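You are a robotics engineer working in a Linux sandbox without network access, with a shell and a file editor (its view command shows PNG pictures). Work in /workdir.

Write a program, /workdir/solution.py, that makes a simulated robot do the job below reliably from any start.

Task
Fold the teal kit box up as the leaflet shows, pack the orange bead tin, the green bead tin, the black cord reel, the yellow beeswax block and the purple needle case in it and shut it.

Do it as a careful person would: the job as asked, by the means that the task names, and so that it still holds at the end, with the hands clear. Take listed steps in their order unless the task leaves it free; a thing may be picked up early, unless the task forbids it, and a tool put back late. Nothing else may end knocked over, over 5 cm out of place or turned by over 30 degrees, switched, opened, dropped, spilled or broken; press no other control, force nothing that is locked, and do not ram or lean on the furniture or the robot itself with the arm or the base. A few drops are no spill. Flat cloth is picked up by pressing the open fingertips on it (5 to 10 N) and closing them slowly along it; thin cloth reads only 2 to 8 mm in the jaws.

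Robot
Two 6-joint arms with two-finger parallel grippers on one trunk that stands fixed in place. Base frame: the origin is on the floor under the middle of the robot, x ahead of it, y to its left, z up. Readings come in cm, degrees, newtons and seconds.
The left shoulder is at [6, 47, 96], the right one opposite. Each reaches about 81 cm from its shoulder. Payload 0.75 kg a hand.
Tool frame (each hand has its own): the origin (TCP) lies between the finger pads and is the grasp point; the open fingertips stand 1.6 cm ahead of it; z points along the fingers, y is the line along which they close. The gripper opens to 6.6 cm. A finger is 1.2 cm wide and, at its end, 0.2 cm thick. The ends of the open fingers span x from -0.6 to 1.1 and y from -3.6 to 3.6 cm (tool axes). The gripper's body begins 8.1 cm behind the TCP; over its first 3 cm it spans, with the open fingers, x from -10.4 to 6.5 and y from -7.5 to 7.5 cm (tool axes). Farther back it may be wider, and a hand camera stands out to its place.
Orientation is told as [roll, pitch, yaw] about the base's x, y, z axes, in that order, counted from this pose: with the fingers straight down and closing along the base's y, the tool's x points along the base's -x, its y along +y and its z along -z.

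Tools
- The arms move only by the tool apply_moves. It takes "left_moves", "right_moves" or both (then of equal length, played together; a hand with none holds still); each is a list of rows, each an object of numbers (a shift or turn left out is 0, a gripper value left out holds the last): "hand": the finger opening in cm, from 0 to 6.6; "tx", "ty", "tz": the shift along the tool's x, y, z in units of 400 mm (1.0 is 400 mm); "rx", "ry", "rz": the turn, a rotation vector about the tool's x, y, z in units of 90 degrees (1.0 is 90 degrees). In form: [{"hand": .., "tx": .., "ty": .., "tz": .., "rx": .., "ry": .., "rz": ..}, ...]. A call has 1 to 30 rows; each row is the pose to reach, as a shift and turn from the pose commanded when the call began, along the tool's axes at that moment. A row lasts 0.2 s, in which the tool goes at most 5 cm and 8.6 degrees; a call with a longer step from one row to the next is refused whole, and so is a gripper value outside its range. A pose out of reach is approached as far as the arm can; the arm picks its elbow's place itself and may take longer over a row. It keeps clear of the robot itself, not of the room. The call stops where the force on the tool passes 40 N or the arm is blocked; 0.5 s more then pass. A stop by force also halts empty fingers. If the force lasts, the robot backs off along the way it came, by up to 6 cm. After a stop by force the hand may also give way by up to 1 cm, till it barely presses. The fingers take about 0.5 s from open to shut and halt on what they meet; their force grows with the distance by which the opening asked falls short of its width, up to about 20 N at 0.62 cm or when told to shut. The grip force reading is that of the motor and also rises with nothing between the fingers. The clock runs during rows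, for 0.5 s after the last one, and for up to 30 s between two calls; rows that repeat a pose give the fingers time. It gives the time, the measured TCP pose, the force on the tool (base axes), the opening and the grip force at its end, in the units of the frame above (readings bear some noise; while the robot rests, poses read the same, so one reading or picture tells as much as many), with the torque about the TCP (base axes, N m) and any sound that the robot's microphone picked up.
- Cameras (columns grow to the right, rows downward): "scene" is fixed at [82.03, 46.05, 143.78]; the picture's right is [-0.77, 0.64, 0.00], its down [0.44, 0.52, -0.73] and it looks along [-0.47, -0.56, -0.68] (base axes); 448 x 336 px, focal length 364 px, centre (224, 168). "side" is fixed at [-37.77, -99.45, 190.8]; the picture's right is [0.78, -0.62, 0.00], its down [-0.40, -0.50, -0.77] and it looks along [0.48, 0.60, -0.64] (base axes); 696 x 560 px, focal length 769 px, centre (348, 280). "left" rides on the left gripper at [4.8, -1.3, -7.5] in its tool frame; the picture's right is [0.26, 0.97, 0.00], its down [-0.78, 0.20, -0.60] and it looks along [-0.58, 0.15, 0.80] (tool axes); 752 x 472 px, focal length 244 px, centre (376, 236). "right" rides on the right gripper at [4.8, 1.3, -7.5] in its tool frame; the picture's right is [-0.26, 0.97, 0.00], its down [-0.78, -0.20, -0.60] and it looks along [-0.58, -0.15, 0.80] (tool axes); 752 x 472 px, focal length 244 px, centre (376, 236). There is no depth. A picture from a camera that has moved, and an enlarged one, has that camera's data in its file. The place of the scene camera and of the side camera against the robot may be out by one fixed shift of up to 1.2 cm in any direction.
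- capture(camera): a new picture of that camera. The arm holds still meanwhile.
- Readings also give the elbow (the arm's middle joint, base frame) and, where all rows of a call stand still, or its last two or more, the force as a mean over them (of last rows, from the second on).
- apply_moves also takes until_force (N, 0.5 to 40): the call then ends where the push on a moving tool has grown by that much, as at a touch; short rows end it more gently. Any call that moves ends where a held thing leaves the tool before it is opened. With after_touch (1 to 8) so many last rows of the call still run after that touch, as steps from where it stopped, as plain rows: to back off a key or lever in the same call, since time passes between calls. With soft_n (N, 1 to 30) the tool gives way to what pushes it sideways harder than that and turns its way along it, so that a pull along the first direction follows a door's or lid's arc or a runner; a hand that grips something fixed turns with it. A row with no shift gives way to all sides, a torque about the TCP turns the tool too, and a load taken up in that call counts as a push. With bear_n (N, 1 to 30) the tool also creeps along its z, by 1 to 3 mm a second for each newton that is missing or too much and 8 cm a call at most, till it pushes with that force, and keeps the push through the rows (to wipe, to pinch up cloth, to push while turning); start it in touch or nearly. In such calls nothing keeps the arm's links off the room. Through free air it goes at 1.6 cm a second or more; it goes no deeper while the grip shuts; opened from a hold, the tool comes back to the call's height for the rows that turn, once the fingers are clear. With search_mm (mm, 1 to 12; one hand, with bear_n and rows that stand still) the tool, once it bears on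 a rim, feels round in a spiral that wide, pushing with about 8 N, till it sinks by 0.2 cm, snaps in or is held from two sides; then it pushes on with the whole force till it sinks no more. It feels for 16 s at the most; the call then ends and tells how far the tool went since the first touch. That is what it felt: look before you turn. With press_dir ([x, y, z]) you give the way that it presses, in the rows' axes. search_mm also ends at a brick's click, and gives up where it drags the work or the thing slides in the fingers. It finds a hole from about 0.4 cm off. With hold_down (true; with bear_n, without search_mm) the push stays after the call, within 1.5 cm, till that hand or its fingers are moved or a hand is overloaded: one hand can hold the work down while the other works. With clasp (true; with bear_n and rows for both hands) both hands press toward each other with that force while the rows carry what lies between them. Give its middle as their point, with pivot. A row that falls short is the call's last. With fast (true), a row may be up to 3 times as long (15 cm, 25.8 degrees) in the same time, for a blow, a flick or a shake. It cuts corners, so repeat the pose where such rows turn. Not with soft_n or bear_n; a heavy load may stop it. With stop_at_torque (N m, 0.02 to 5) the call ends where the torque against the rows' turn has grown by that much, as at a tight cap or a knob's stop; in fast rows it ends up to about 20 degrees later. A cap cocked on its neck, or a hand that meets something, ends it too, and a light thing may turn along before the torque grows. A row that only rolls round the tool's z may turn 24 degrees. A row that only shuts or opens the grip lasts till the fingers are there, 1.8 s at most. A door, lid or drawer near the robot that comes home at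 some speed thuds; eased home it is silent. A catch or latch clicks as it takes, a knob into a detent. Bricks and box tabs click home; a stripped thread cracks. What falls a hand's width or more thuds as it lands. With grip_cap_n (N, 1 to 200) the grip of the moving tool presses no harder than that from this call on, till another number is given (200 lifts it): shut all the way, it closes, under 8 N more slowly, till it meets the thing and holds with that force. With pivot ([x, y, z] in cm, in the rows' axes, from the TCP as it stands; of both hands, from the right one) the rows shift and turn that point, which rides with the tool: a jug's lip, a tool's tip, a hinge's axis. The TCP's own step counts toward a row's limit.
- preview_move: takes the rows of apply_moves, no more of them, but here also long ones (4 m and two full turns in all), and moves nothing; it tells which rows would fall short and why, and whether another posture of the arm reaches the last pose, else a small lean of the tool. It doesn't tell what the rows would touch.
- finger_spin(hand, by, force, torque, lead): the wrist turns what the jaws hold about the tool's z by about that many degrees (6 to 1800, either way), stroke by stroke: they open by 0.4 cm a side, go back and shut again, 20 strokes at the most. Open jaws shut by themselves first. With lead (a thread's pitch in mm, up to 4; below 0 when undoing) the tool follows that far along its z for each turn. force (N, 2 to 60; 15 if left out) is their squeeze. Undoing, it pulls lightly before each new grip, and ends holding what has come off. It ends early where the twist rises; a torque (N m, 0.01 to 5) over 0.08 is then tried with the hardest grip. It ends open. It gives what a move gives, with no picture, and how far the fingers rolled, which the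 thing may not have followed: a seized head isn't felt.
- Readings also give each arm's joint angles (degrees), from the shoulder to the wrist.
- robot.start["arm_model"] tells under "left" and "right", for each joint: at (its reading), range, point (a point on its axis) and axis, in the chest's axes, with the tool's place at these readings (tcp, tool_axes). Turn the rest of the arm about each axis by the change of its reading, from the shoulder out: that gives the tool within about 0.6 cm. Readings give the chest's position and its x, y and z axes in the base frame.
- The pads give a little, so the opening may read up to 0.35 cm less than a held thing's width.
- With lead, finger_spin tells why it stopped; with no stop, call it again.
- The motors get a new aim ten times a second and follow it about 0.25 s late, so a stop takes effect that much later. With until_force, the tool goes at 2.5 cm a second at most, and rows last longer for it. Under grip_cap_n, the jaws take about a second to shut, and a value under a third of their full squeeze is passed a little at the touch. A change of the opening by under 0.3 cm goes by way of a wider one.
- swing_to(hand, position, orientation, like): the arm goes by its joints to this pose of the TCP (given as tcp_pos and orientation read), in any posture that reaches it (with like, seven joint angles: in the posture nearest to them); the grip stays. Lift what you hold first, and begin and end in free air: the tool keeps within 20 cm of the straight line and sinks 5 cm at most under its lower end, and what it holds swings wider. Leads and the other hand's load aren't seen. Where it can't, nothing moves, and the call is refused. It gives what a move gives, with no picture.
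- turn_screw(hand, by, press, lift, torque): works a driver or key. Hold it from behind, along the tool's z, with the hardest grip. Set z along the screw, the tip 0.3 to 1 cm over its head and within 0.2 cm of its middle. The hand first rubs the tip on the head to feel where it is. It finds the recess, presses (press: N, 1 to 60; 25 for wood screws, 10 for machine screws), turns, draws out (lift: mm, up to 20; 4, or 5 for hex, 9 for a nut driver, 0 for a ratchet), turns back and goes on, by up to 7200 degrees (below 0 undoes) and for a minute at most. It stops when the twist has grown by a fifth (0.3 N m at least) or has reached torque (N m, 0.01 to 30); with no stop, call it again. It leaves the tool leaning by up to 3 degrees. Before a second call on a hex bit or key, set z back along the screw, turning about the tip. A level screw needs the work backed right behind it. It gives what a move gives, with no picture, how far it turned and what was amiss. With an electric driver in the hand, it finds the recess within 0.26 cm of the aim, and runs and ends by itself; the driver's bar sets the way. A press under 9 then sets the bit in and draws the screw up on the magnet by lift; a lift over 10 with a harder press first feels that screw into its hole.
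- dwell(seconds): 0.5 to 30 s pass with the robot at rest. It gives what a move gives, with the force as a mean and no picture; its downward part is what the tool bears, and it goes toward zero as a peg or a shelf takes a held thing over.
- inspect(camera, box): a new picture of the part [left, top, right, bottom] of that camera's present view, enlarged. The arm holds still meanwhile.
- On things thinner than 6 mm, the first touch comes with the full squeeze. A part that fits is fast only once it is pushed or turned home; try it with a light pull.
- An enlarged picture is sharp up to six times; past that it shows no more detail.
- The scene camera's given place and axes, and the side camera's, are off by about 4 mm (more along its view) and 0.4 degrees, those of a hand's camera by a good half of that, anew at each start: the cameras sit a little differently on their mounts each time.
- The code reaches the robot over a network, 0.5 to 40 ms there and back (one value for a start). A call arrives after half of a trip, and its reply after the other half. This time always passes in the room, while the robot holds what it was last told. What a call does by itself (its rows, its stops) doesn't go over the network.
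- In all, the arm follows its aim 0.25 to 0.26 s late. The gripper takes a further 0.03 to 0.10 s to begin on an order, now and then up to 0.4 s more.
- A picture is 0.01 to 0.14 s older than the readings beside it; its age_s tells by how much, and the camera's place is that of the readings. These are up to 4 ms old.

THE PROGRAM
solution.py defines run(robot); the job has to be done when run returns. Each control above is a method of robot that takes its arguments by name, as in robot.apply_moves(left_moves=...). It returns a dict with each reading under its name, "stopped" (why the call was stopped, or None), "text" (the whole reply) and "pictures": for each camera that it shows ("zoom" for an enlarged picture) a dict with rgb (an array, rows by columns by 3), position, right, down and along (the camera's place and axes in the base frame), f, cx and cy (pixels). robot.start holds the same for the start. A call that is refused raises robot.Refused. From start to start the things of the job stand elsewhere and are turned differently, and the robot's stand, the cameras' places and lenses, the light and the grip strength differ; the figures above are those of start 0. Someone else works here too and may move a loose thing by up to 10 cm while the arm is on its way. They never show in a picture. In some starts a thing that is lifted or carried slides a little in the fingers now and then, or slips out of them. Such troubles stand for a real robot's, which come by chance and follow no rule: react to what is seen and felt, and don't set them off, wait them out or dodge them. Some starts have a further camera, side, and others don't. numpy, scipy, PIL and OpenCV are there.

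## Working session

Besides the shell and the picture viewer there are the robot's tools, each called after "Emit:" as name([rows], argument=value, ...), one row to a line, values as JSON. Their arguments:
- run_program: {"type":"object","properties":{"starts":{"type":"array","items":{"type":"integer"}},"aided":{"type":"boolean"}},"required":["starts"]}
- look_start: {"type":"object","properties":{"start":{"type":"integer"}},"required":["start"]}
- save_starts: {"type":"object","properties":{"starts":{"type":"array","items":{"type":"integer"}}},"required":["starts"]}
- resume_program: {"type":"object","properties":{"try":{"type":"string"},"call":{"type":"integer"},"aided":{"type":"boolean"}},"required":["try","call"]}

Start 0 reads:
time: 0.0
left_tcp_pos: [34.23, 8.75, 98.09]
left_orientation: [1.1, 0.8, -0.2]
left_contact_force: [0.0, 0.4, -0.5]
left_wrist_torque: [0.0, -0.02, 0.0]
left_gripper_width: 6.61
left_gripper_force: 0.0
left_joint angles: [53.6, 25.1, 0.0, 69.8, 0.0, 86.5, 53.3]
left_elbow: [16.8, 32.39, 120.6]
right_tcp_pos: [41.62, -35.85, 107.0]
right_orientation: [-0.4, 1.2, 0.0]
right_contact_force: [0.1, -0.3, 0.1]
right_wrist_torque: [-0.01, 0.01, -0.02]
right_gripper_width: 6.61
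right_gripper_force: 0.0
right_joint angles: [17.4, 3.5, 0.0, 83.8, -0.1, 93.9, 17.3]
right_elbow: [13.41, -44.7, 125.61]
chest position: [-0.01, 0.01, 96.01]
chest axes: [[1.0, 0.0, 0.0], [0.0, 1.0, 0.0], [0.0, 0.0, 1.0]]
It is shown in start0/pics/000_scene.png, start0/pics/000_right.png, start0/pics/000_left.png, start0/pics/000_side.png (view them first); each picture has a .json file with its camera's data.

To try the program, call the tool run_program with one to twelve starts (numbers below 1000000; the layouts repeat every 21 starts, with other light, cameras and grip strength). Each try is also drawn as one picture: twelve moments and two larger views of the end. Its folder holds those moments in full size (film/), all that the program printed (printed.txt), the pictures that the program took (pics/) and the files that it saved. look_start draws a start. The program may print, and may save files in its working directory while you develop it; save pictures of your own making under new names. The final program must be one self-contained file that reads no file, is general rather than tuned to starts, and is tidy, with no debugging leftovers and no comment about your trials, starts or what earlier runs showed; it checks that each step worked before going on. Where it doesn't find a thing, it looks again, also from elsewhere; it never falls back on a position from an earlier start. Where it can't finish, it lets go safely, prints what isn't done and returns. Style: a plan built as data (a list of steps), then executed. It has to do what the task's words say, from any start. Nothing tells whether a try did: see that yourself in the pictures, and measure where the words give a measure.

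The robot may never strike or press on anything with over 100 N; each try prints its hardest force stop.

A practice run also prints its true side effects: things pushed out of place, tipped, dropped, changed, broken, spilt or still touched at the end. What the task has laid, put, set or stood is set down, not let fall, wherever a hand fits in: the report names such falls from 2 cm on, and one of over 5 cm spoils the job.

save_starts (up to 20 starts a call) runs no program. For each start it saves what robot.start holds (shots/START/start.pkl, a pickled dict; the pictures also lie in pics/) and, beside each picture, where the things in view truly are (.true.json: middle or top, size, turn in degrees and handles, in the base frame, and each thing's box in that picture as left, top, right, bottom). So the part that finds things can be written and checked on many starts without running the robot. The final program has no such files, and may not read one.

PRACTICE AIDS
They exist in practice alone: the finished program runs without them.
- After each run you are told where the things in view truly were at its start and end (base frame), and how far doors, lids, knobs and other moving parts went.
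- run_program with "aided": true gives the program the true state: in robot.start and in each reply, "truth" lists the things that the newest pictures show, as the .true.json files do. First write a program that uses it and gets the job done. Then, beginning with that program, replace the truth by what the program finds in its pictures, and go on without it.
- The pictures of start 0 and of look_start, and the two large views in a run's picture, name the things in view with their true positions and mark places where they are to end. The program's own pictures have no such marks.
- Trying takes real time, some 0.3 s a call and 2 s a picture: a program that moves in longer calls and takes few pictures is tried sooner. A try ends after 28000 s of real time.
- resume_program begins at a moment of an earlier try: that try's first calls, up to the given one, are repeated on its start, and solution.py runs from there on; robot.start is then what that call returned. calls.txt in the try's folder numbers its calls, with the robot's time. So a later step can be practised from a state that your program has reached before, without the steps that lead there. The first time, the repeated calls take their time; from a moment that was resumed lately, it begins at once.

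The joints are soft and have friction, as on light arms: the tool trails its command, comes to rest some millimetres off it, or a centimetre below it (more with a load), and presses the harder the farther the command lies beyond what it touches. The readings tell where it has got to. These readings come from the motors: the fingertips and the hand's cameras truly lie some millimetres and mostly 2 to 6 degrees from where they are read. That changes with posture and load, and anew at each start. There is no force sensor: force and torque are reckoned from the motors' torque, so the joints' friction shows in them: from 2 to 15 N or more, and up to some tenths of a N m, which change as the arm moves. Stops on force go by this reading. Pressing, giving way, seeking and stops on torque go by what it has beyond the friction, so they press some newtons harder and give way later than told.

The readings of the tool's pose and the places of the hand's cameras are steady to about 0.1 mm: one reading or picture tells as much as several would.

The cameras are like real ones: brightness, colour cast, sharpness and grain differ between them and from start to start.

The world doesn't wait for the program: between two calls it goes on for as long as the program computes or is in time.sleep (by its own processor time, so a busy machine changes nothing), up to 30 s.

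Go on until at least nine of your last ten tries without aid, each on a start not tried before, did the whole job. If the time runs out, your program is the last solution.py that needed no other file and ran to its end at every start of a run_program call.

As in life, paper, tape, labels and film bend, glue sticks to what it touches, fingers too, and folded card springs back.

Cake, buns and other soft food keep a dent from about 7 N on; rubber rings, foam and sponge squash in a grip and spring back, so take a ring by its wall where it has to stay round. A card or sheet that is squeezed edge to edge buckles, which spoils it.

```bash
cd /workdir; ls -laR . | head -100; nproc; free -g; python3 -V
```

```text
.:
total 16
drwxr-xr-x  4 agent agent 4096 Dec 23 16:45 .
drwxr-xr-x 22 root  root  4096 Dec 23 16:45 ..
drwxr-xr-x  2 agent agent 4096 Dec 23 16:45 pics
drwxr-xr-x  3 agent agent 4096 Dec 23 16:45 start0

./pics:
total 8
drwxr-xr-x 2 agent agent 4096 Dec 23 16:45 .
drwxr-xr-x 4 agent agent 4096 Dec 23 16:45 ..

./start0:
total 12
drwxr-xr-x 3 agent agent 4096 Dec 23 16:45 .
drwxr-xr-x 4 agent agent 4096 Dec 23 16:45 ..
drwxr-xr-x 2 agent agent 4096 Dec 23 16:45 pics

./start0/pics:
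total 1660
drwxr-xr-x 2 agent agent   4096 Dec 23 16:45 .
drwxr-xr-x 3 agent agent   4096 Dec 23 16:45 ..
-rw-r--r-- 1 agent agent    194 Jan  1  1970 000_left.json
-rw-r--r-- 1 agent agent 435294 Jan  1  1970 000_left.png
-rw-r--r-- 1 agent agent    198 Jan  1  1970 000_right.json
-rw-r--r-- 1 agent agent 430531 Jan  1  1970 000_right.png
-rw-r--r-- 1 agent agent    195 Jan  1  1970 000_scene.json
-rw-r--r-- 1 agent agent 265317 Jan  1  1970 000_scene.png
-rw-r--r-- 1 agent agent    196 Jan  1  1970 000_side.json
-rw-r--r-- 1 agent agent 535633 Jan  1  1970 000_side.png
2
               total        used        free      shared  buff/cache   available
Mem:               3           0           3           0           0           3
Swap:              0           0           0
Python 3.13.15
```

View /workdir/start0/pics/000_scene.png

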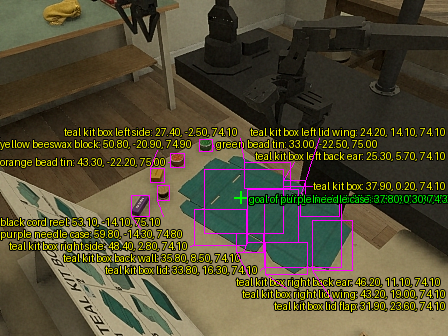

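View /workdir/start0/pics/000_side.png

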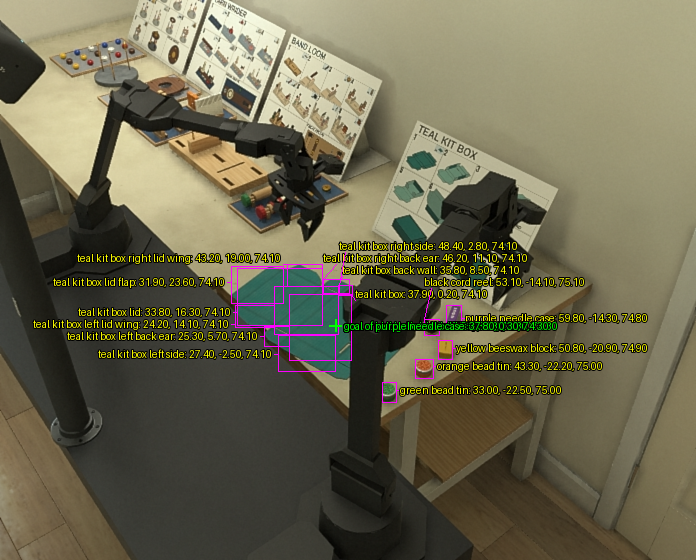

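View /workdir/start0/pics/000_left.png

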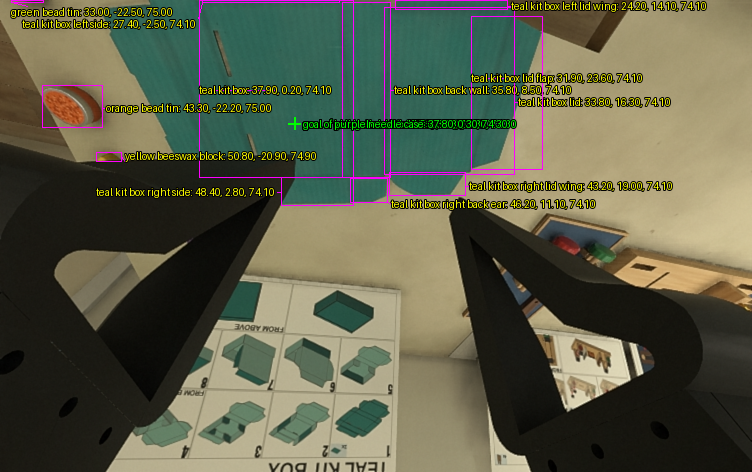

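View /workdir/start0/pics/000_right.png

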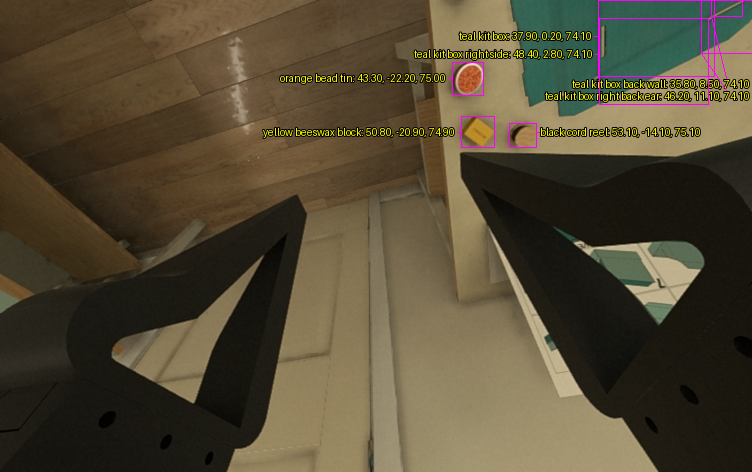

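Emit:
save_starts(starts=[0,1,2,3,4,5,6,7,8,9,10,11,12,13,14,15,16,17,18,19])

```text
shots/0: start.pkl, pics/000_scene.true.json, pics/000_right.true.json, pics/000_left.true.json, pics/000_side.true.json
shots/1: start.pkl, pics/000_scene.true.json, pics/000_right.true.json, pics/000_left.true.json, pics/000_side.true.json
shots/2: start.pkl, pics/000_scene.true.json, pics/000_right.true.json, pics/000_left.true.json, pics/000_side.true.json
shots/3: start.pkl, pics/000_scene.true.json, pics/000_right.true.json, pics/000_left.true.json, pics/000_side.true.json
shots/4: start.pkl, pics/000_scene.true.json, pics/000_right.true.json, pics/000_left.true.json, pics/000_side.true.json
shots/5: start.pkl, pics/000_scene.true.json, pics/000_right.true.json, pics/000_left.true.json, pics/000_side.true.json
shots/6: start.pkl, pics/000_scene.true.json, pics/000_right.true.json, pics/000_left.true.json, pics/000_side.true.json
shots/7: start.pkl, pics/000_scene.true.json, pics/000_right.true.json, pics/000_left.true.json, pics/000_side.true.json
shots/8: start.pkl, pics/000_scene.true.json, pics/000_right.true.json, pics/000_left.true.json, pics/000_side.true.json
shots/9: start.pkl, pics/000_scene.true.json, pics/000_right.true.json, pics/000_left.true.json, pics/000_side.true.json
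shots/10: start.pkl, pics/000_scene.true.json, pics/000_right.true.json, pics/000_left.true.json, pics/000_side.true.json
shots/11: start.pkl, pics/000_scene.true.json, pics/000_right.true.json, pics/000_left.true.json, pics/000_side.true.json
shots/12: start.pkl, pics/000_scene.true.json, pics/000_right.true.json, pics/000_left.true.json, pics/000_side.true.json
shots/13: start.pkl, pics/000_scene.true.json, pics/000_right.true.json, pics/000_left.true.json, pics/000_side.true.json
shots/14: start.pkl, pics/000_scene.true.json, pics/000_right.true.json, pics/000_left.true.json, pics/000_side.true.json
shots/15: start.pkl, pics/000_scene.true.json, pics/000_right.true.json, pics/000_left.true.json, pics/000_side.true.json
shots/16: start.pkl, pics/000_scene.true.json, pics/000_right.true.json, pics/000_left.true.json, pics/000_side.true.json
shots/17: start.pkl, pics/000_scene.true.json, pics/000_right.true.json, pics/000_left.true.json, pics/000_side.true.json
shots/18: start.pkl, pics/000_scene.true.json, pics/000_right.true.json, pics/000_left.true.json, pics/000_side.true.json
shots/19: start.pkl, pics/000_scene.true.json, pics/000_right.true.json, pics/000_left.true.json, pics/000_side.true.json
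```

```bash
cd /workdir; cat start0/pics/*.json; ls -R shots | head -40
```

```text
{"position": [29.59, 7.35, 105.62], "right": [-0.2515, 0.9676, 0.0232], "down": [0.7858, 0.1901, 0.5886], "along": [0.5651, 0.1664, -0.808], "f": 243.8, "cx": 376.0, "cy": 236.0, "age_s": 0.116}{"position": [37.03, -34.54, 114.58], "right": [0.2553, 0.9668, -0.0124], "down": [0.7887, -0.2008, 0.5811], "along": [0.5593, -0.1582, -0.8138], "f": 243.8, "cx": 376.0, "cy": 236.0, "age_s": 0.11}{"position": [82.03, 46.05, 143.78], "right": [-0.7674, 0.6412, 0.0], "down": [0.4379, 0.5241, -0.7304], "along": [-0.4683, -0.5605, -0.683], "f": 364.3, "cx": 224.0, "cy": 168.0, "age_s": 0.127}{"position": [-37.77, -99.45, 190.8], "right": [0.7819, -0.6234, 0.0], "down": [-0.3965, -0.4973, -0.7717], "along": [0.4811, 0.6034, -0.636], "f": 769.3, "cx": 348.0, "cy": 280.0, "age_s": 0.132}shots:
0
1
10
11
12
13
14
15
16
17
18
19
2
3
4
5
6
7
8
9

shots/0:
pics
start.pkl

shots/0/pics:
000_left.json
000_left.png
000_left.true.json
000_right.json
000_right.png
000_right.true.json
000_scene.json
000_scene.png
000_scene.true.json
000_side.json
000_side.png
000_side.true.json
```

```bash
cd /workdir; cat shots/0/pics/000_scene.true.json; echo; python3 -c "
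import pickle
s=pickle.load(open('shots/0/start.pkl','rb'))
for k,v in s.items():
    if k=='pictures':
        for c,p in v.items(): print(c,{a:(b if a!='rgb' else b.shape) for a,b in p.items()})
    else: print(k,repr(v))
"; pip list 2>/dev/null
```

```text
{"time_s": 0.0, "things": [{"name": "teal kit box", "centre": [37.9, 0.2, 74.1], "size": [17.3, 12.8, 0.3], "yaw": 14.0, "tilt": 0, "foot_top_z": [74.0, 74.3], "box": [204, 169, 283, 233]}, {"name": "orange bead tin", "centre": [43.3, -22.2, 75.0], "size": [3.7, 3.7, 2.0], "yaw": -88.0, "tilt": 0, "foot_top_z": [74.0, 76.0], "box": [170, 153, 184, 167]}, {"name": "teal kit box inside", "top": [37.8, 0.3, 74.3], "size": [14.6, 9.1], "yaw": 14.0}, {"name": "green bead tin", "centre": [33.0, -22.5, 75.0], "size": [3.7, 3.7, 2.0], "yaw": 96.0, "tilt": 0, "foot_top_z": [74.0, 76.0], "box": [199, 139, 212, 151]}, {"name": "black cord reel", "centre": [53.1, -14.1, 75.1], "size": [3.0, 3.0, 2.2], "yaw": 121.0, "tilt": 0, "foot_top_z": [74.0, 76.2], "box": [157, 185, 169, 200]}, {"name": "yellow beeswax block", "centre": [50.8, -20.9, 74.9], "size": [4.0, 2.8, 1.8], "yaw": -136.0, "tilt": 0, "foot_top_z": [74.0, 75.8], "box": [150, 168, 164, 182]}, {"name": "purple needle case", "centre": [59.8, -14.3, 74.8], "size": [5.8, 2.0, 1.7], "yaw": 33.0, "tilt": 0, "foot_top_z": [74.0, 75.7], "box": [131, 195, 149, 216]}, {"name": "teal kit box back wall", "centre": [35.8, 8.5, 74.1], "moves": "turns", "axis": [0.97, 0.25, 0.0], "pivot": [36.3, 6.4, 74.1], "now": -0.0, "shut_open": [90.0, 0.0], "box": [247, 189, 298, 242]}, {"name": "teal kit box lid", "centre": [33.8, 16.3, 74.1], "moves": "turns", "axis": [0.97, 0.25, 0.0], "pivot": [35.2, 10.5, 74.1], "now": -0.0, "shut_open": [90.0, 0.0], "box": [264, 197, 341, 267]}, {"name":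 "teal kit box left back ear", "centre": [25.3, 5.7, 74.1], "handles": [[25.7, 7.7, 74.1]], "moves": "turns", "axis": [0.97, 0.25, 0.0], "pivot": [25.8, 3.4, 74.1], "now": 0.0, "shut_open": [90.0, 0.0], "box": [283, 180, 305, 196]}, {"name": "teal kit box left lid wing", "centre": [24.2, 14.1, 74.1], "handles": [[22.9, 14.8, 74.1]], "moves": "turns", "axis": [-0.25, 0.97, 0.0], "pivot": [25.8, 14.3, 74.1], "now": 0.0, "shut_open": [90.0, 0.0], "box": [300, 196, 339, 216]}, {"name": "teal kit box right back ear", "centre": [46.2, 11.1, 74.1], "handles": [[45.4, 12.7, 74.1]], "moves": "turns", "axis": [0.97, 0.25, 0.0], "pivot": [46.9, 8.7, 74.1], "now": 0.0, "shut_open": [90.0, 0.0], "box": [236, 233, 263, 252]}, {"name": "teal kit box left side", "centre": [27.4, -2.5, 74.1], "moves": "turns", "axis": [-0.25, 0.97, 0.0], "pivot": [29.5, -2.0, 74.1], "now": 0.0, "shut_open": [90.0, 0.0], "box": [244, 162, 290, 188]}, {"name": "teal kit box right lid wing", "centre": [43.2, 19.0, 74.1], "handles": [[44.0, 20.2, 74.1]], "moves": "turns", "axis": [0.25, -0.97, 0.0], "pivot": [41.7, 18.3, 74.1], "now": 0.0, "shut_open": [90.0, 0.0], "box": [265, 242, 307, 274]}, {"name": "teal kit box right side", "centre": [48.4, 2.8, 74.1], "moves": "turns", "axis": [0.25, -0.97, 0.0], "pivot": [46.3, 2.3, 74.1], "now": 0.0, "shut_open": [90.0, 0.0], "box": [194, 209, 246, 245]}, {"name": "teal kit box lid flap", "centre": [31.9, 23.6, 74.1], "handles": [[31.7, 24.6, 74.1]], "moves": "turns", "axis": [0.97, 0.25, 0.0], "pivot": [32.3, 22.0, 74.1], "now": 0.0, "shut_open": [90.0, 0.0], "box": [312, 220, 352, 270]}]}
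stopped None
text 'time: 0.0\nleft_tcp_pos: [34.23, 8.75, 98.09]\nleft_orientation: [1.1, 0.8, -0.2]\nleft_contact_force: [0.0, 0.4, -0.5]\nleft_wrist_torque: [0.0, -0.02, 0.0]\nleft_gripper_width: 6.61\nleft_gripper_force: 0.0\nleft_joint angles: [53.6, 25.1, 0.0, 69.8, 0.0, 86.5, 53.3]\nleft_elbow: [16.8, 32.39, 120.6]\nright_tcp_pos: [41.62, -35.85, 107.0]\nright_orientation: [-0.4, 1.2, 0.0]\nright_contact_force: [0.1, -0.3, 0.1]\nright_wrist_torque: [-0.01, 0.01, -0.02]\nright_gripper_width: 6.61\nright_gripper_force: 0.0\nright_joint angles: [17.4, 3.5, 0.0, 83.8, -0.1, 93.9, 17.3]\nright_elbow: [13.41, -44.7, 125.61]\nchest position: [-0.01, 0.01, 96.01]\nchest axes: [[1.0, 0.0, 0.0], [0.0, 1.0, 0.0], [0.0, 0.0, 1.0]]'
time 0.0
left_tcp_pos [34.23, 8.75, 98.09]
left_orientation [1.1, 0.8, -0.2]
left_contact_force [0.0, 0.4, -0.5]
left_wrist_torque [0.0, -0.02, 0.0]
left_gripper_width 6.61
left_gripper_force 0.0
left_joint angles [53.6, 25.1, 0.0, 69.8, 0.0, 86.5, 53.3]
left_elbow [16.8, 32.39, 120.6]
right_tcp_pos [41.62, -35.85, 107.0]
right_orientation [-0.4, 1.2, 0.0]
right_contact_force [0.1, -0.3, 0.1]
right_wrist_torque [-0.01, 0.01, -0.02]
right_gripper_width 6.61
right_gripper_force 0.0
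right_joint angles [17.4, 3.5, 0.0, 83.8, -0.1, 93.9, 17.3]
right_elbow [13.41, -44.7, 125.61]
chest position [-0.01, 0.01, 96.01]
chest axes [[1.0, 0.0, 0.0], [0.0, 1.0, 0.0], [0.0, 0.0, 1.0]]
scene {'position': array([ 82.03,  46.05, 143.78]), 'right': array([-0.7674,  0.6412,  0.    ]), 'down': array([ 0.4379,  0.5241, -0.7304]), 'along': array([-0.4683, -0.5605, -0.683 ]), 'f': 364.3, 'cx': 224.0, 'cy': 168.0, 'age_s': 0.127, 'rgb': (336, 448, 3)}
right {'position': array([ 37.03, -34.54, 114.58]), 'right': array([ 0.2553,  0.9668, -0.0124]), 'down': array([ 0.7887, -0.2008,  0.5811]), 'along': array([ 0.5593, -0.1582, -0.8138]), 'f': 243.8, 'cx': 376.0, 'cy': 236.0, 'age_s': 0.11, 'rgb': (472, 752, 3)}
left {'position': array([ 29.59,   7.35, 105.62]), 'right': array([-0.2515,  0.9676,  0.0232]), 'down': array([0.7858, 0.1901, 0.5886]), 'along': array([ 0.5651,  0.1664, -0.808 ]), 'f': 243.8, 'cx': 376.0, 'cy': 236.0, 'age_s': 0.116, 'rgb': (472, 752, 3)}
side {'position': array([-37.77, -99.45, 190.8 ]), 'right': array([ 0.7819, -0.6234,  0.    ]), 'down': array([-0.3965, -0.4973, -0.7717]), 'along': array([ 0.4811,  0.6034, -0.636 ]), 'f': 769.3, 'cx': 348.0, 'cy': 280.0, 'age_s': 0.132, 'rgb': (560, 696, 3)}
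arm_model {'left': {'at': [53.58, 25.09, 0.0, 69.83, 0.02, 86.49, 53.28], 'range': [[-175.0, 175.0], [-104.0, 70.0], [0.0, 0.0], [2.0, 178.0], [-175.0, 175.0], [-105.0, 126.0], [-175.0, 175.0]], 'point': [[6.0, 47.0, -4.8], [6.0, 47.0, 0.0], [6.0, 47.0, 0.0], [16.76, 32.42, 24.64], [28.59, 16.39, 22.93], [34.5, 8.37, 22.07], [34.35, 8.58, 11.6]], 'axis': [[0.0, 0.0, -1.0], [0.8047, 0.5937, 0.0], [0.0, 0.0, 0.0], [0.8047, 0.5937, 0.0], [-0.5915, 0.8017, 0.0858], [0.8046, 0.5938, -0.0004], [0.0149, -0.0195, 0.9997]], 'slides': [False, False, False, False, False, False, False], 'tcp': [34.21, 8.76, 2.1], 'tool_axes': [[-0.9999, 0.0042, 0.0142], [0.0045, 0.9998, 0.0195], [-0.0141, 0.0195, -0.9997]]}, 'right': {'at': [17.4, 3.54, 0.0, 83.81, -0.06, 93.93, 17.32], 'range': [[-175.0, 175.0], [-104.0, 70.0], [0.0, 0.0], [2.0, 178.0], [-175.0, 175.0], [-105.0, 126.0], [-175.0, 175.0]], 'point': [[6.0, -47.0, -4.81], [6.0, -47.0, 0.0], [6.0, -47.0, 0.0], [13.44, -44.67, 29.57], [32.51, -38.7, 30.5], [42.04, -35.71, 30.96], [41.82, -35.79, 20.49]], 'axis': [[0.0, 0.0, 1.0], [-0.299, 0.9543, 0.0], [0.0, 0.0, 0.0], [-0.299, 0.9543, 0.0], [0.9532, 0.2987, 0.0462], [-0.2989, 0.9543, -0.0011], [-0.021, -0.0077, -0.9998]], 'slides': [False, False, False, False, False, False, False], 'tcp': [41.63, -35.86, 10.99], 'tool_axes': [[-0.9998, -0.0005, 0.0202], [-0.0007, 1.0, -0.0077], [-0.0202, -0.0077, -0.9998]]}}
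```

```bash
cd /workdir; python3 -c "
from PIL import Image
import glob
W=Image.new('RGB',(448*4,336*5))
for i in range(20):
    W.paste(Image.open(f'shots/{i}/pics/000_scene.png'),((i%4)*448,(i//4)*336))
W.save('pics/scenes.png')
"
```

```text
(no output)
```

View /workdir/pics/scenes.png

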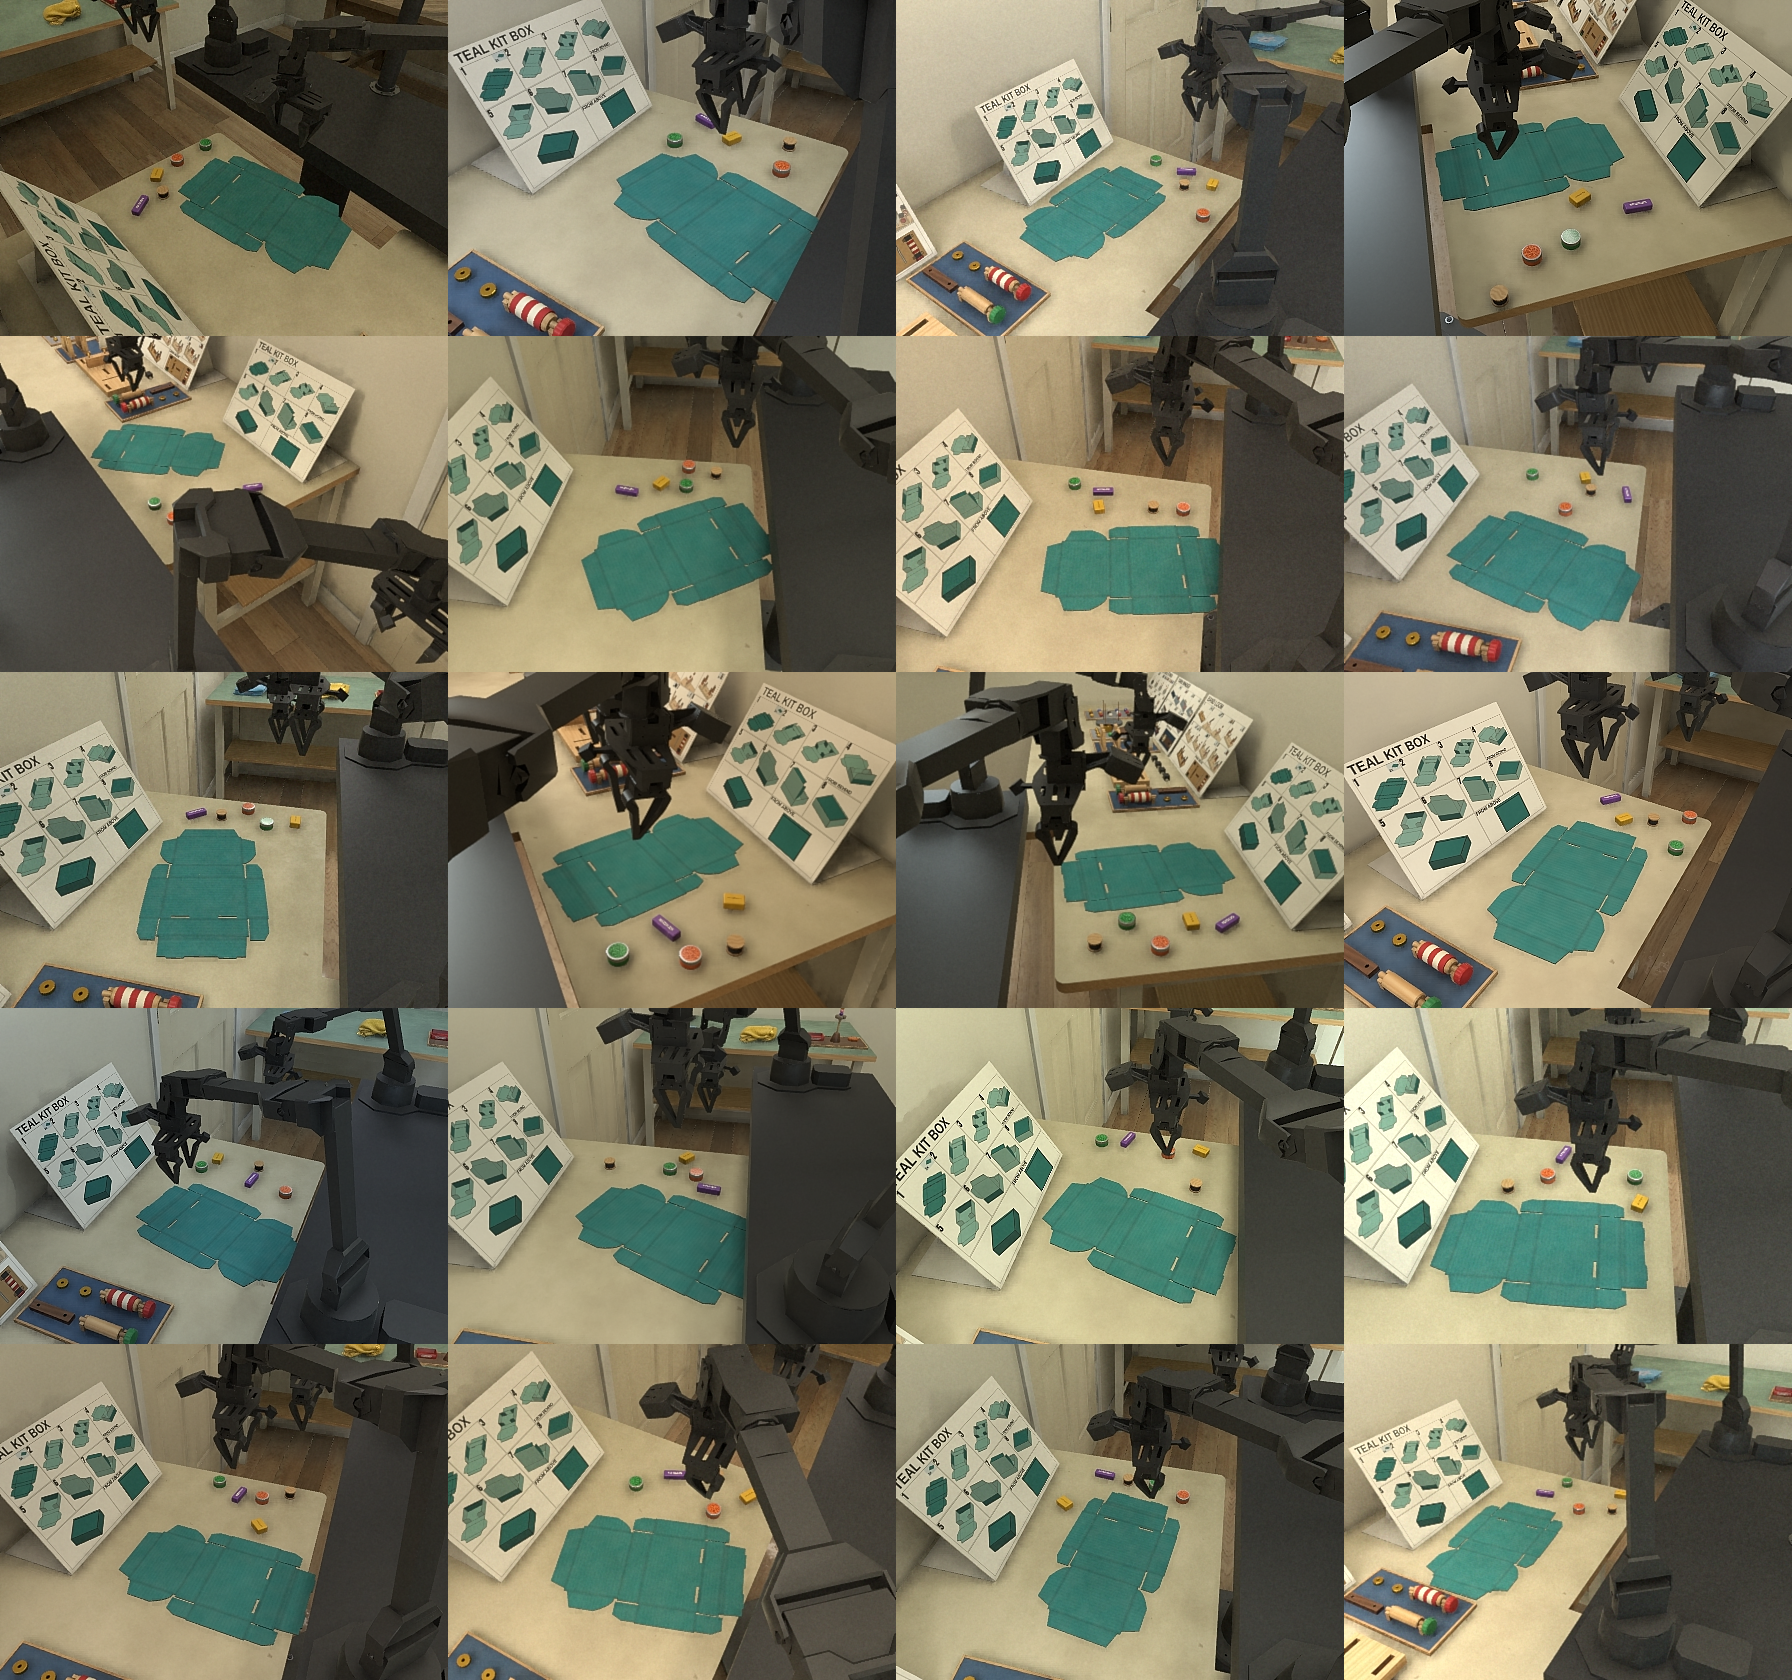

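```bash
cd /workdir; python3 -c "
import json,pickle,glob
for i in range(20):
    T={}
    for f in glob.glob(f'shots/{i}/pics/*.true.json'):
        for t in json.load(open(f))['things']: T[t['name']]=t
    s=pickle.load(open(f'shots/{i}/start.pkl','rb'))
    b=T['teal kit box']
    print(i,b['centre'],b['size'],b['yaw'],T['teal kit box inside']['size'],'cam',s['pictures']['scene']['position'],s['pictures']['scene']['f'],list(s['pictures']), s['chest position'],s['left_tcp_pos'],s['right_tcp_pos'])
    for n in ['orange bead tin','green bead tin','black cord reel','yellow beeswax block','purple needle case']:
        if n in T: print('     ',n,T[n]['centre'],T[n]['size'],T[n]['yaw'])
    print('     ',len(T),[n for n in T if 'teal' not in n and n not in ['orange bead tin','green bead tin','black cord reel','yellow beeswax block','purple needle case']])
"
```

```text
0 [37.9, 0.2, 74.1] [17.3, 12.8, 0.3] 14.0 [14.6, 9.1] cam [ 82.03  46.05 143.78] 364.3 ['scene', 'right', 'left', 'side'] [-0.01, 0.01, 96.01] [34.23, 8.75, 98.09] [41.62, -35.85, 107.0]
      orange bead tin [43.3, -22.2, 75.0] [3.7, 3.7, 2.0] -88.0
      green bead tin [33.0, -22.5, 75.0] [3.7, 3.7, 2.0] 96.0
      black cord reel [53.1, -14.1, 75.1] [3.0, 3.0, 2.2] 121.0
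      yellow beeswax block [50.8, -20.9, 74.9] [4.0, 2.8, 1.8] -136.0
      purple needle case [59.8, -14.3, 74.8] [5.8, 2.0, 1.7] 33.0
      16 []
1 [31.9, 10.4, 74.1] [17.3, 12.8, 0.3] -104.0 [14.6, 9.1] cam [ 10.49  67.6  132.98] 446.7 ['scene', 'right', 'left', 'side'] [-0.01, -0.01, 95.99] [32.94, 12.81, 99.08] [36.25, -20.65, 102.89]
      orange bead tin [30.4, -9.5, 75.0] [3.7, 3.7, 2.0] -111.0
      green bead tin [55.3, -7.0, 75.0] [3.7, 3.7, 2.0] -37.0
      black cord reel [32.2, -19.2, 75.1] [3.0, 3.0, 2.2] 147.0
      yellow beeswax block [44.5, -14.8, 74.9] [4.0, 2.8, 1.8] 66.0
      purple needle case [53.3, -18.5, 74.8] [5.8, 2.0, 1.7] -16.0
      16 []
2 [54.6, 20.0, 74.1] [17.3, 12.8, 0.3] -4.0 [14.6, 9.1] cam [ -9.34 100.86 152.81] 461.6 ['scene', 'right', 'left', 'side'] [-0.01, -0.0, 96.02] [30.91, 17.39, 107.44] [33.81, -9.86, 99.44]
      orange bead tin [29.2, 11.8, 75.0] [3.7, 3.7, 2.0] -96.0
      green bead tin [53.6, -4.0, 75.0] [3.7, 3.7, 2.0] -1.0
      black cord reel [39.8, 2.6, 75.1] [3.0, 3.0, 2.2] -77.0
      yellow beeswax block [33.5, -2.6, 74.9] [4.0, 2.8, 1.8] 101.0
      purple needle case [43.0, -4.3, 74.8] [5.8, 2.0, 1.7] 33.0
      16 []
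3 [35.6, 11.0, 74.1] [17.3, 12.8, 0.3] -89.0 [14.6, 9.1] cam [ 26.28 -68.38 143.79] 461.6 ['scene', 'right', 'left', 'side'] [0.02, 0.02, 96.0] [34.38, 7.71, 97.74] [31.64, -15.8, 102.45]
      orange bead tin [34.8, -16.9, 75.0] [3.7, 3.7, 2.0] -18.0
      green bead tin [42.7, -15.4, 75.0] [3.7, 3.7, 2.0] -104.0
      black cord reel [27.5, -23.8, 75.1] [3.0, 3.0, 2.2] -6.0
      yellow beeswax block [47.7, -5.3, 74.9] [4.0, 2.8, 1.8] -157.0
      purple needle case [58.3, -11.0, 74.8] [5.8, 2.0, 1.7] -4.0
      16 []
4 [38.5, 36.5, 74.1] [17.3, 12.8, 0.3] -134.0 [14.6, 9.1] cam [ -5.15 -73.61 157.45] 427.2 ['scene', 'right', 'left', 'side'] [0.01, 0.01, 96.0] [34.82, 31.22, 101.31] [39.35, -60.68, 93.34]
      orange bead tin [29.8, 1.4, 75.0] [3.7, 3.7, 2.0] 157.0
      green bead tin [28.3, 9.5, 75.0] [3.7, 3.7, 2.0] -92.0
      black cord reel [48.3, -4.1, 75.1] [3.0, 3.0, 2.2] -46.0
      yellow beeswax block [39.0, 2.6, 74.9] [4.0, 2.8, 1.8] 6.0
      purple needle case [55.3, -0.4, 74.8] [5.8, 2.0, 1.7] -23.0
      16 []
5 [32.5, 8.8, 74.1] [17.3, 12.8, 0.3] -62.0 [14.6, 9.1] cam [ 34.44  67.16 145.85] 409.6 ['scene', 'right', 'left', 'side'] [0.01, -0.01, 95.99] [27.97, 7.23, 105.13] [36.47, -20.38, 102.65]
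      orange bead tin [37.0, -17.2, 75.0] [3.7, 3.7, 2.0] -82.0
      green bead tin [37.1, -9.6, 75.0] [3.7, 3.7, 2.0] 110.0
      black cord reel [29.6, -15.2, 75.1] [3.0, 3.0, 2.2] -127.0
      yellow beeswax block [43.7, -10.1, 74.9] [4.0, 2.8, 1.8] -125.0
      purple needle case [52.0, -6.6, 74.8] [5.8, 2.0, 1.7] 171.0
      16 []
6 [31.4, 16.9, 74.1] [17.3, 12.8, 0.3] -77.0 [14.6, 9.1] cam [ 27.41  77.75 146.59] 397.7 ['scene', 'right', 'left', 'side'] [-0.01, -0.0, 95.99] [30.9, 17.43, 106.84] [33.28, -11.69, 97.49]
      orange bead tin [27.1, -2.8, 75.0] [3.7, 3.7, 2.0] 76.0
      green bead tin [58.4, -7.3, 75.0] [3.7, 3.7, 2.0] -67.0
      black cord reel [35.0, -1.8, 75.1] [3.0, 3.0, 2.2] 0.0
      yellow beeswax block [49.3, 0.8, 74.9] [4.0, 2.8, 1.8] -68.0
      purple needle case [49.7, -5.7, 74.8] [5.8, 2.0, 1.7] -168.0
      16 []
7 [50.3, 28.5, 74.1] [17.3, 12.8, 0.3] 75.0 [14.6, 9.1] cam [ 26.42  86.94 138.18] 388.5 ['scene', 'right', 'left', 'side'] [-0.02, -0.0, 95.99] [34.04, 24.17, 99.76] [27.61, -8.47, 105.6]
      orange bead tin [44.3, 11.1, 75.0] [3.7, 3.7, 2.0] -147.0
      green bead tin [57.3, -2.7, 75.0] [3.7, 3.7, 2.0] 27.0
      black cord reel [39.3, 1.5, 75.1] [3.0, 3.0, 2.2] -9.0
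      yellow beeswax block [42.0, -4.3, 74.9] [4.0, 2.8, 1.8] -70.0
      purple needle case [29.5, 1.0, 74.8] [5.8, 2.0, 1.7] -76.0
      16 []
8 [44.7, 16.6, 74.1] [17.3, 12.8, 0.3] -168.0 [14.6, 9.1] cam [ 27.99  75.53 131.9 ] 392.9 ['scene', 'right', 'left', 'side'] [0.0, 0.01, 96.0] [28.44, 5.35, 105.74] [35.02, -22.77, 97.06]
      orange bead tin [41.9, -20.4, 75.0] [3.7, 3.7, 2.0] -39.0
      green bead tin [35.8, -13.6, 75.0] [3.7, 3.7, 2.0] 60.0
      black cord reel [48.5, -15.3, 75.1] [3.0, 3.0, 2.2] 62.0
      yellow beeswax block [28.3, -16.6, 74.9] [4.0, 2.8, 1.8] 92.0
      purple needle case [55.7, -14.9, 74.8] [5.8, 2.0, 1.7] -139.0
      16 []
9 [37.9, 7.4, 74.1] [17.3, 12.8, 0.3] -82.0 [14.6, 9.1] cam [ 14.91 -63.39 135.76] 461.6 ['scene', 'right', 'left', 'side'] [-0.01, -0.01, 96.01] [34.89, 5.59, 103.4] [31.36, -16.4, 103.42]
      orange bead tin [39.0, -19.6, 75.0] [3.7, 3.7, 2.0] 92.0
      green bead tin [28.4, -14.0, 75.0] [3.7, 3.7, 2.0] 93.0
      black cord reel [47.0, -20.6, 75.1] [3.0, 3.0, 2.2] -157.0
      yellow beeswax block [52.5, -11.2, 74.9] [4.0, 2.8, 1.8] -32.0
      purple needle case [38.1, -11.8, 74.8] [5.8, 2.0, 1.7] -72.0
      16 []
10 [42.7, 25.4, 74.1] [17.3, 12.8, 0.3] -87.0 [14.6, 9.1] cam [ 28.58 -56.4  132.47] 405.7 ['scene', 'right', 'left', 'side'] [0.01, -0.01, 96.0] [46.52, 36.19, 97.46] [28.24, -5.77, 102.34]
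      orange bead tin [45.3, -0.5, 75.0] [3.7, 3.7, 2.0] 97.0
      green bead tin [40.0, 7.4, 75.0] [3.7, 3.7, 2.0] -156.0
      black cord reel [32.9, 2.1, 75.1] [3.0, 3.0, 2.2] 39.0
      yellow beeswax block [53.4, 5.7, 74.9] [4.0, 2.8, 1.8] 90.0
      purple needle case [60.7, 4.1, 74.8] [5.8, 2.0, 1.7] 29.0
      16 []
11 [45.6, 22.6, 74.1] [17.3, 12.8, 0.3] 6.0 [14.6, 9.1] cam [ 11.8   82.53 136.02] 405.5 ['scene', 'right', 'left', 'side'] [-0.0, -0.01, 96.01] [39.37, 31.14, 106.19] [34.4, -7.4, 98.71]
      orange bead tin [30.6, -7.9, 75.0] [3.7, 3.7, 2.0] -104.0
      green bead tin [29.2, 6.2, 75.0] [3.7, 3.7, 2.0] -148.0
      black cord reel [38.2, -1.7, 75.1] [3.0, 3.0, 2.2] 82.0
      yellow beeswax block [44.9, 1.8, 74.9] [4.0, 2.8, 1.8] -121.0
      purple needle case [52.4, -5.2, 74.8] [5.8, 2.0, 1.7] -125.0
      16 []
12 [44.4, 23.1, 74.1] [17.3, 12.8, 0.3] 78.0 [14.6, 9.1] cam [  5.57 103.92 155.58] 461.6 ['scene', 'right', 'left', 'side'] [-0.01, 0.0, 96.02] [44.39, 31.5, 96.97] [34.47, -6.87, 98.16]
      orange bead tin [27.3, 3.9, 75.0] [3.7, 3.7, 2.0] 88.0
      green bead tin [54.0, 1.7, 75.0] [3.7, 3.7, 2.0] 72.0
      black cord reel [38.1, -5.1, 75.1] [3.0, 3.0, 2.2] -12.0
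      yellow beeswax block [51.2, -4.5, 74.9] [4.0, 2.8, 1.8] -84.0
      purple needle case [37.9, 1.9, 74.8] [5.8, 2.0, 1.7] 83.0
      16 []
13 [29.0, 26.6, 74.1] [17.3, 12.8, 0.3] -111.0 [14.6, 9.1] cam [ 22.62  87.96 132.08] 396.2 ['scene', 'right', 'left', 'side'] [-0.0, -0.0, 96.0] [30.83, 33.15, 106.95] [28.65, -1.05, 94.24]
      orange bead tin [30.7, 2.8, 75.0] [3.7, 3.7, 2.0] -114.0
      green bead tin [37.9, 1.5, 75.0] [3.7, 3.7, 2.0] 101.0
      black cord reel [54.2, 1.9, 75.1] [3.0, 3.0, 2.2] 154.0
      yellow beeswax block [34.3, -5.1, 74.9] [4.0, 2.8, 1.8] -125.0
      purple needle case [26.8, 8.4, 74.8] [5.8, 2.0, 1.7] -6.0
      16 []
14 [34.4, 11.7, 74.1] [17.3, 12.8, 0.3] -104.0 [14.6, 9.1] cam [ 31.12  66.92 143.62] 394.8 ['scene', 'right', 'left', 'side'] [-0.01, 0.01, 95.97] [34.59, 6.81, 98.21] [36.54, -20.23, 103.83]
      orange bead tin [36.0, -17.4, 75.0] [3.7, 3.7, 2.0] -5.0
      green bead tin [54.9, -18.4, 75.0] [3.7, 3.7, 2.0] 14.0
      black cord reel [27.7, -5.8, 75.1] [3.0, 3.0, 2.2] -71.0
      yellow beeswax block [27.3, -20.0, 74.9] [4.0, 2.8, 1.8] 158.0
      purple needle case [47.8, -20.7, 74.8] [5.8, 2.0, 1.7] 73.0
      16 []
15 [40.9, 18.7, 74.1] [17.3, 12.8, 0.3] -87.0 [14.6, 9.1] cam [ 33.97  68.95 140.14] 406.0 ['scene', 'right', 'left', 'side'] [-0.0, 0.0, 96.0] [35.76, 21.66, 98.51] [33.56, -10.64, 100.67]
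      orange bead tin [48.4, -0.9, 75.0] [3.7, 3.7, 2.0] 73.0
      green bead tin [27.9, -3.4, 75.0] [3.7, 3.7, 2.0] 67.0
      black cord reel [56.8, 4.0, 75.1] [3.0, 3.0, 2.2] -36.0
      yellow beeswax block [26.7, 5.0, 74.9] [4.0, 2.8, 1.8] -111.0
      purple needle case [45.9, -9.5, 74.8] [5.8, 2.0, 1.7] 73.0
      16 []
16 [34.0, 27.2, 74.1] [17.3, 12.8, 0.3] -93.0 [14.6, 9.1] cam [ 16.84  80.31 140.71] 393.3 ['scene', 'right', 'left', 'side'] [0.01, -0.0, 96.0] [36.46, 20.38, 102.33] [28.47, -4.12, 99.0]
      orange bead tin [36.5, -2.0, 75.0] [3.7, 3.7, 2.0] 97.0
      green bead tin [49.9, -5.3, 75.0] [3.7, 3.7, 2.0] 43.0
      black cord reel [29.8, -6.5, 75.1] [3.0, 3.0, 2.2] 24.0
      yellow beeswax block [34.2, 9.1, 74.9] [4.0, 2.8, 1.8] -46.0
      purple needle case [42.8, -1.5, 74.8] [5.8, 2.0, 1.7] -100.0
      16 []
17 [36.7, 18.8, 74.1] [17.3, 12.8, 0.3] -72.0 [14.6, 9.1] cam [ 20.14  54.95 157.13] 406.7 ['scene', 'right', 'left', 'side'] [-0.0, 0.0, 96.01] [31.63, 15.9, 107.14] [27.58, -8.54, 105.1]
      orange bead tin [35.0, 0.7, 75.0] [3.7, 3.7, 2.0] -65.0
      green bead tin [55.7, 1.8, 75.0] [3.7, 3.7, 2.0] 150.0
      black cord reel [38.3, -9.7, 75.1] [3.0, 3.0, 2.2] 60.0
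      yellow beeswax block [28.9, -7.4, 74.9] [4.0, 2.8, 1.8] 60.0
      purple needle case [48.2, -5.2, 74.8] [5.8, 2.0, 1.7] 25.0
      16 []
18 [44.6, 14.9, 74.1] [17.3, 12.8, 0.3] -7.0 [14.6, 9.1] cam [ 31.74  69.88 146.56] 367.8 ['scene', 'right', 'left', 'side'] [-0.0, -0.01, 95.99] [37.9, 17.48, 98.23] [27.83, -7.5, 104.65]
      orange bead tin [31.3, -3.2, 75.0] [3.7, 3.7, 2.0] 176.0
      green bead tin [39.4, -6.4, 75.0] [3.7, 3.7, 2.0] 30.0
      black cord reel [47.3, -6.3, 75.1] [3.0, 3.0, 2.2] 4.0
      yellow beeswax block [61.9, 6.4, 74.9] [4.0, 2.8, 1.8] 150.0
      purple needle case [54.3, -7.3, 74.8] [5.8, 2.0, 1.7] -5.0
      16 []
19 [53.3, 17.4, 74.1] [17.3, 12.8, 0.3] 3.0 [14.6, 9.1] cam [ -8.21 104.32 148.05] 461.6 ['scene', 'right', 'left', 'side'] [-0.01, 0.0, 96.01] [33.31, 11.84, 101.76] [32.47, -13.91, 102.54]
      orange bead tin [40.4, -2.3, 75.0] [3.7, 3.7, 2.0] -172.0
      green bead tin [50.9, -15.4, 75.0] [3.7, 3.7, 2.0] 52.0
      black cord reel [31.3, -6.4, 75.1] [3.0, 3.0, 2.2] 82.0
      yellow beeswax block [32.2, -16.3, 74.9] [4.0, 2.8, 1.8] 10.0
      purple needle case [54.1, -6.1, 74.8] [5.8, 2.0, 1.7] -168.0
      16 []
```

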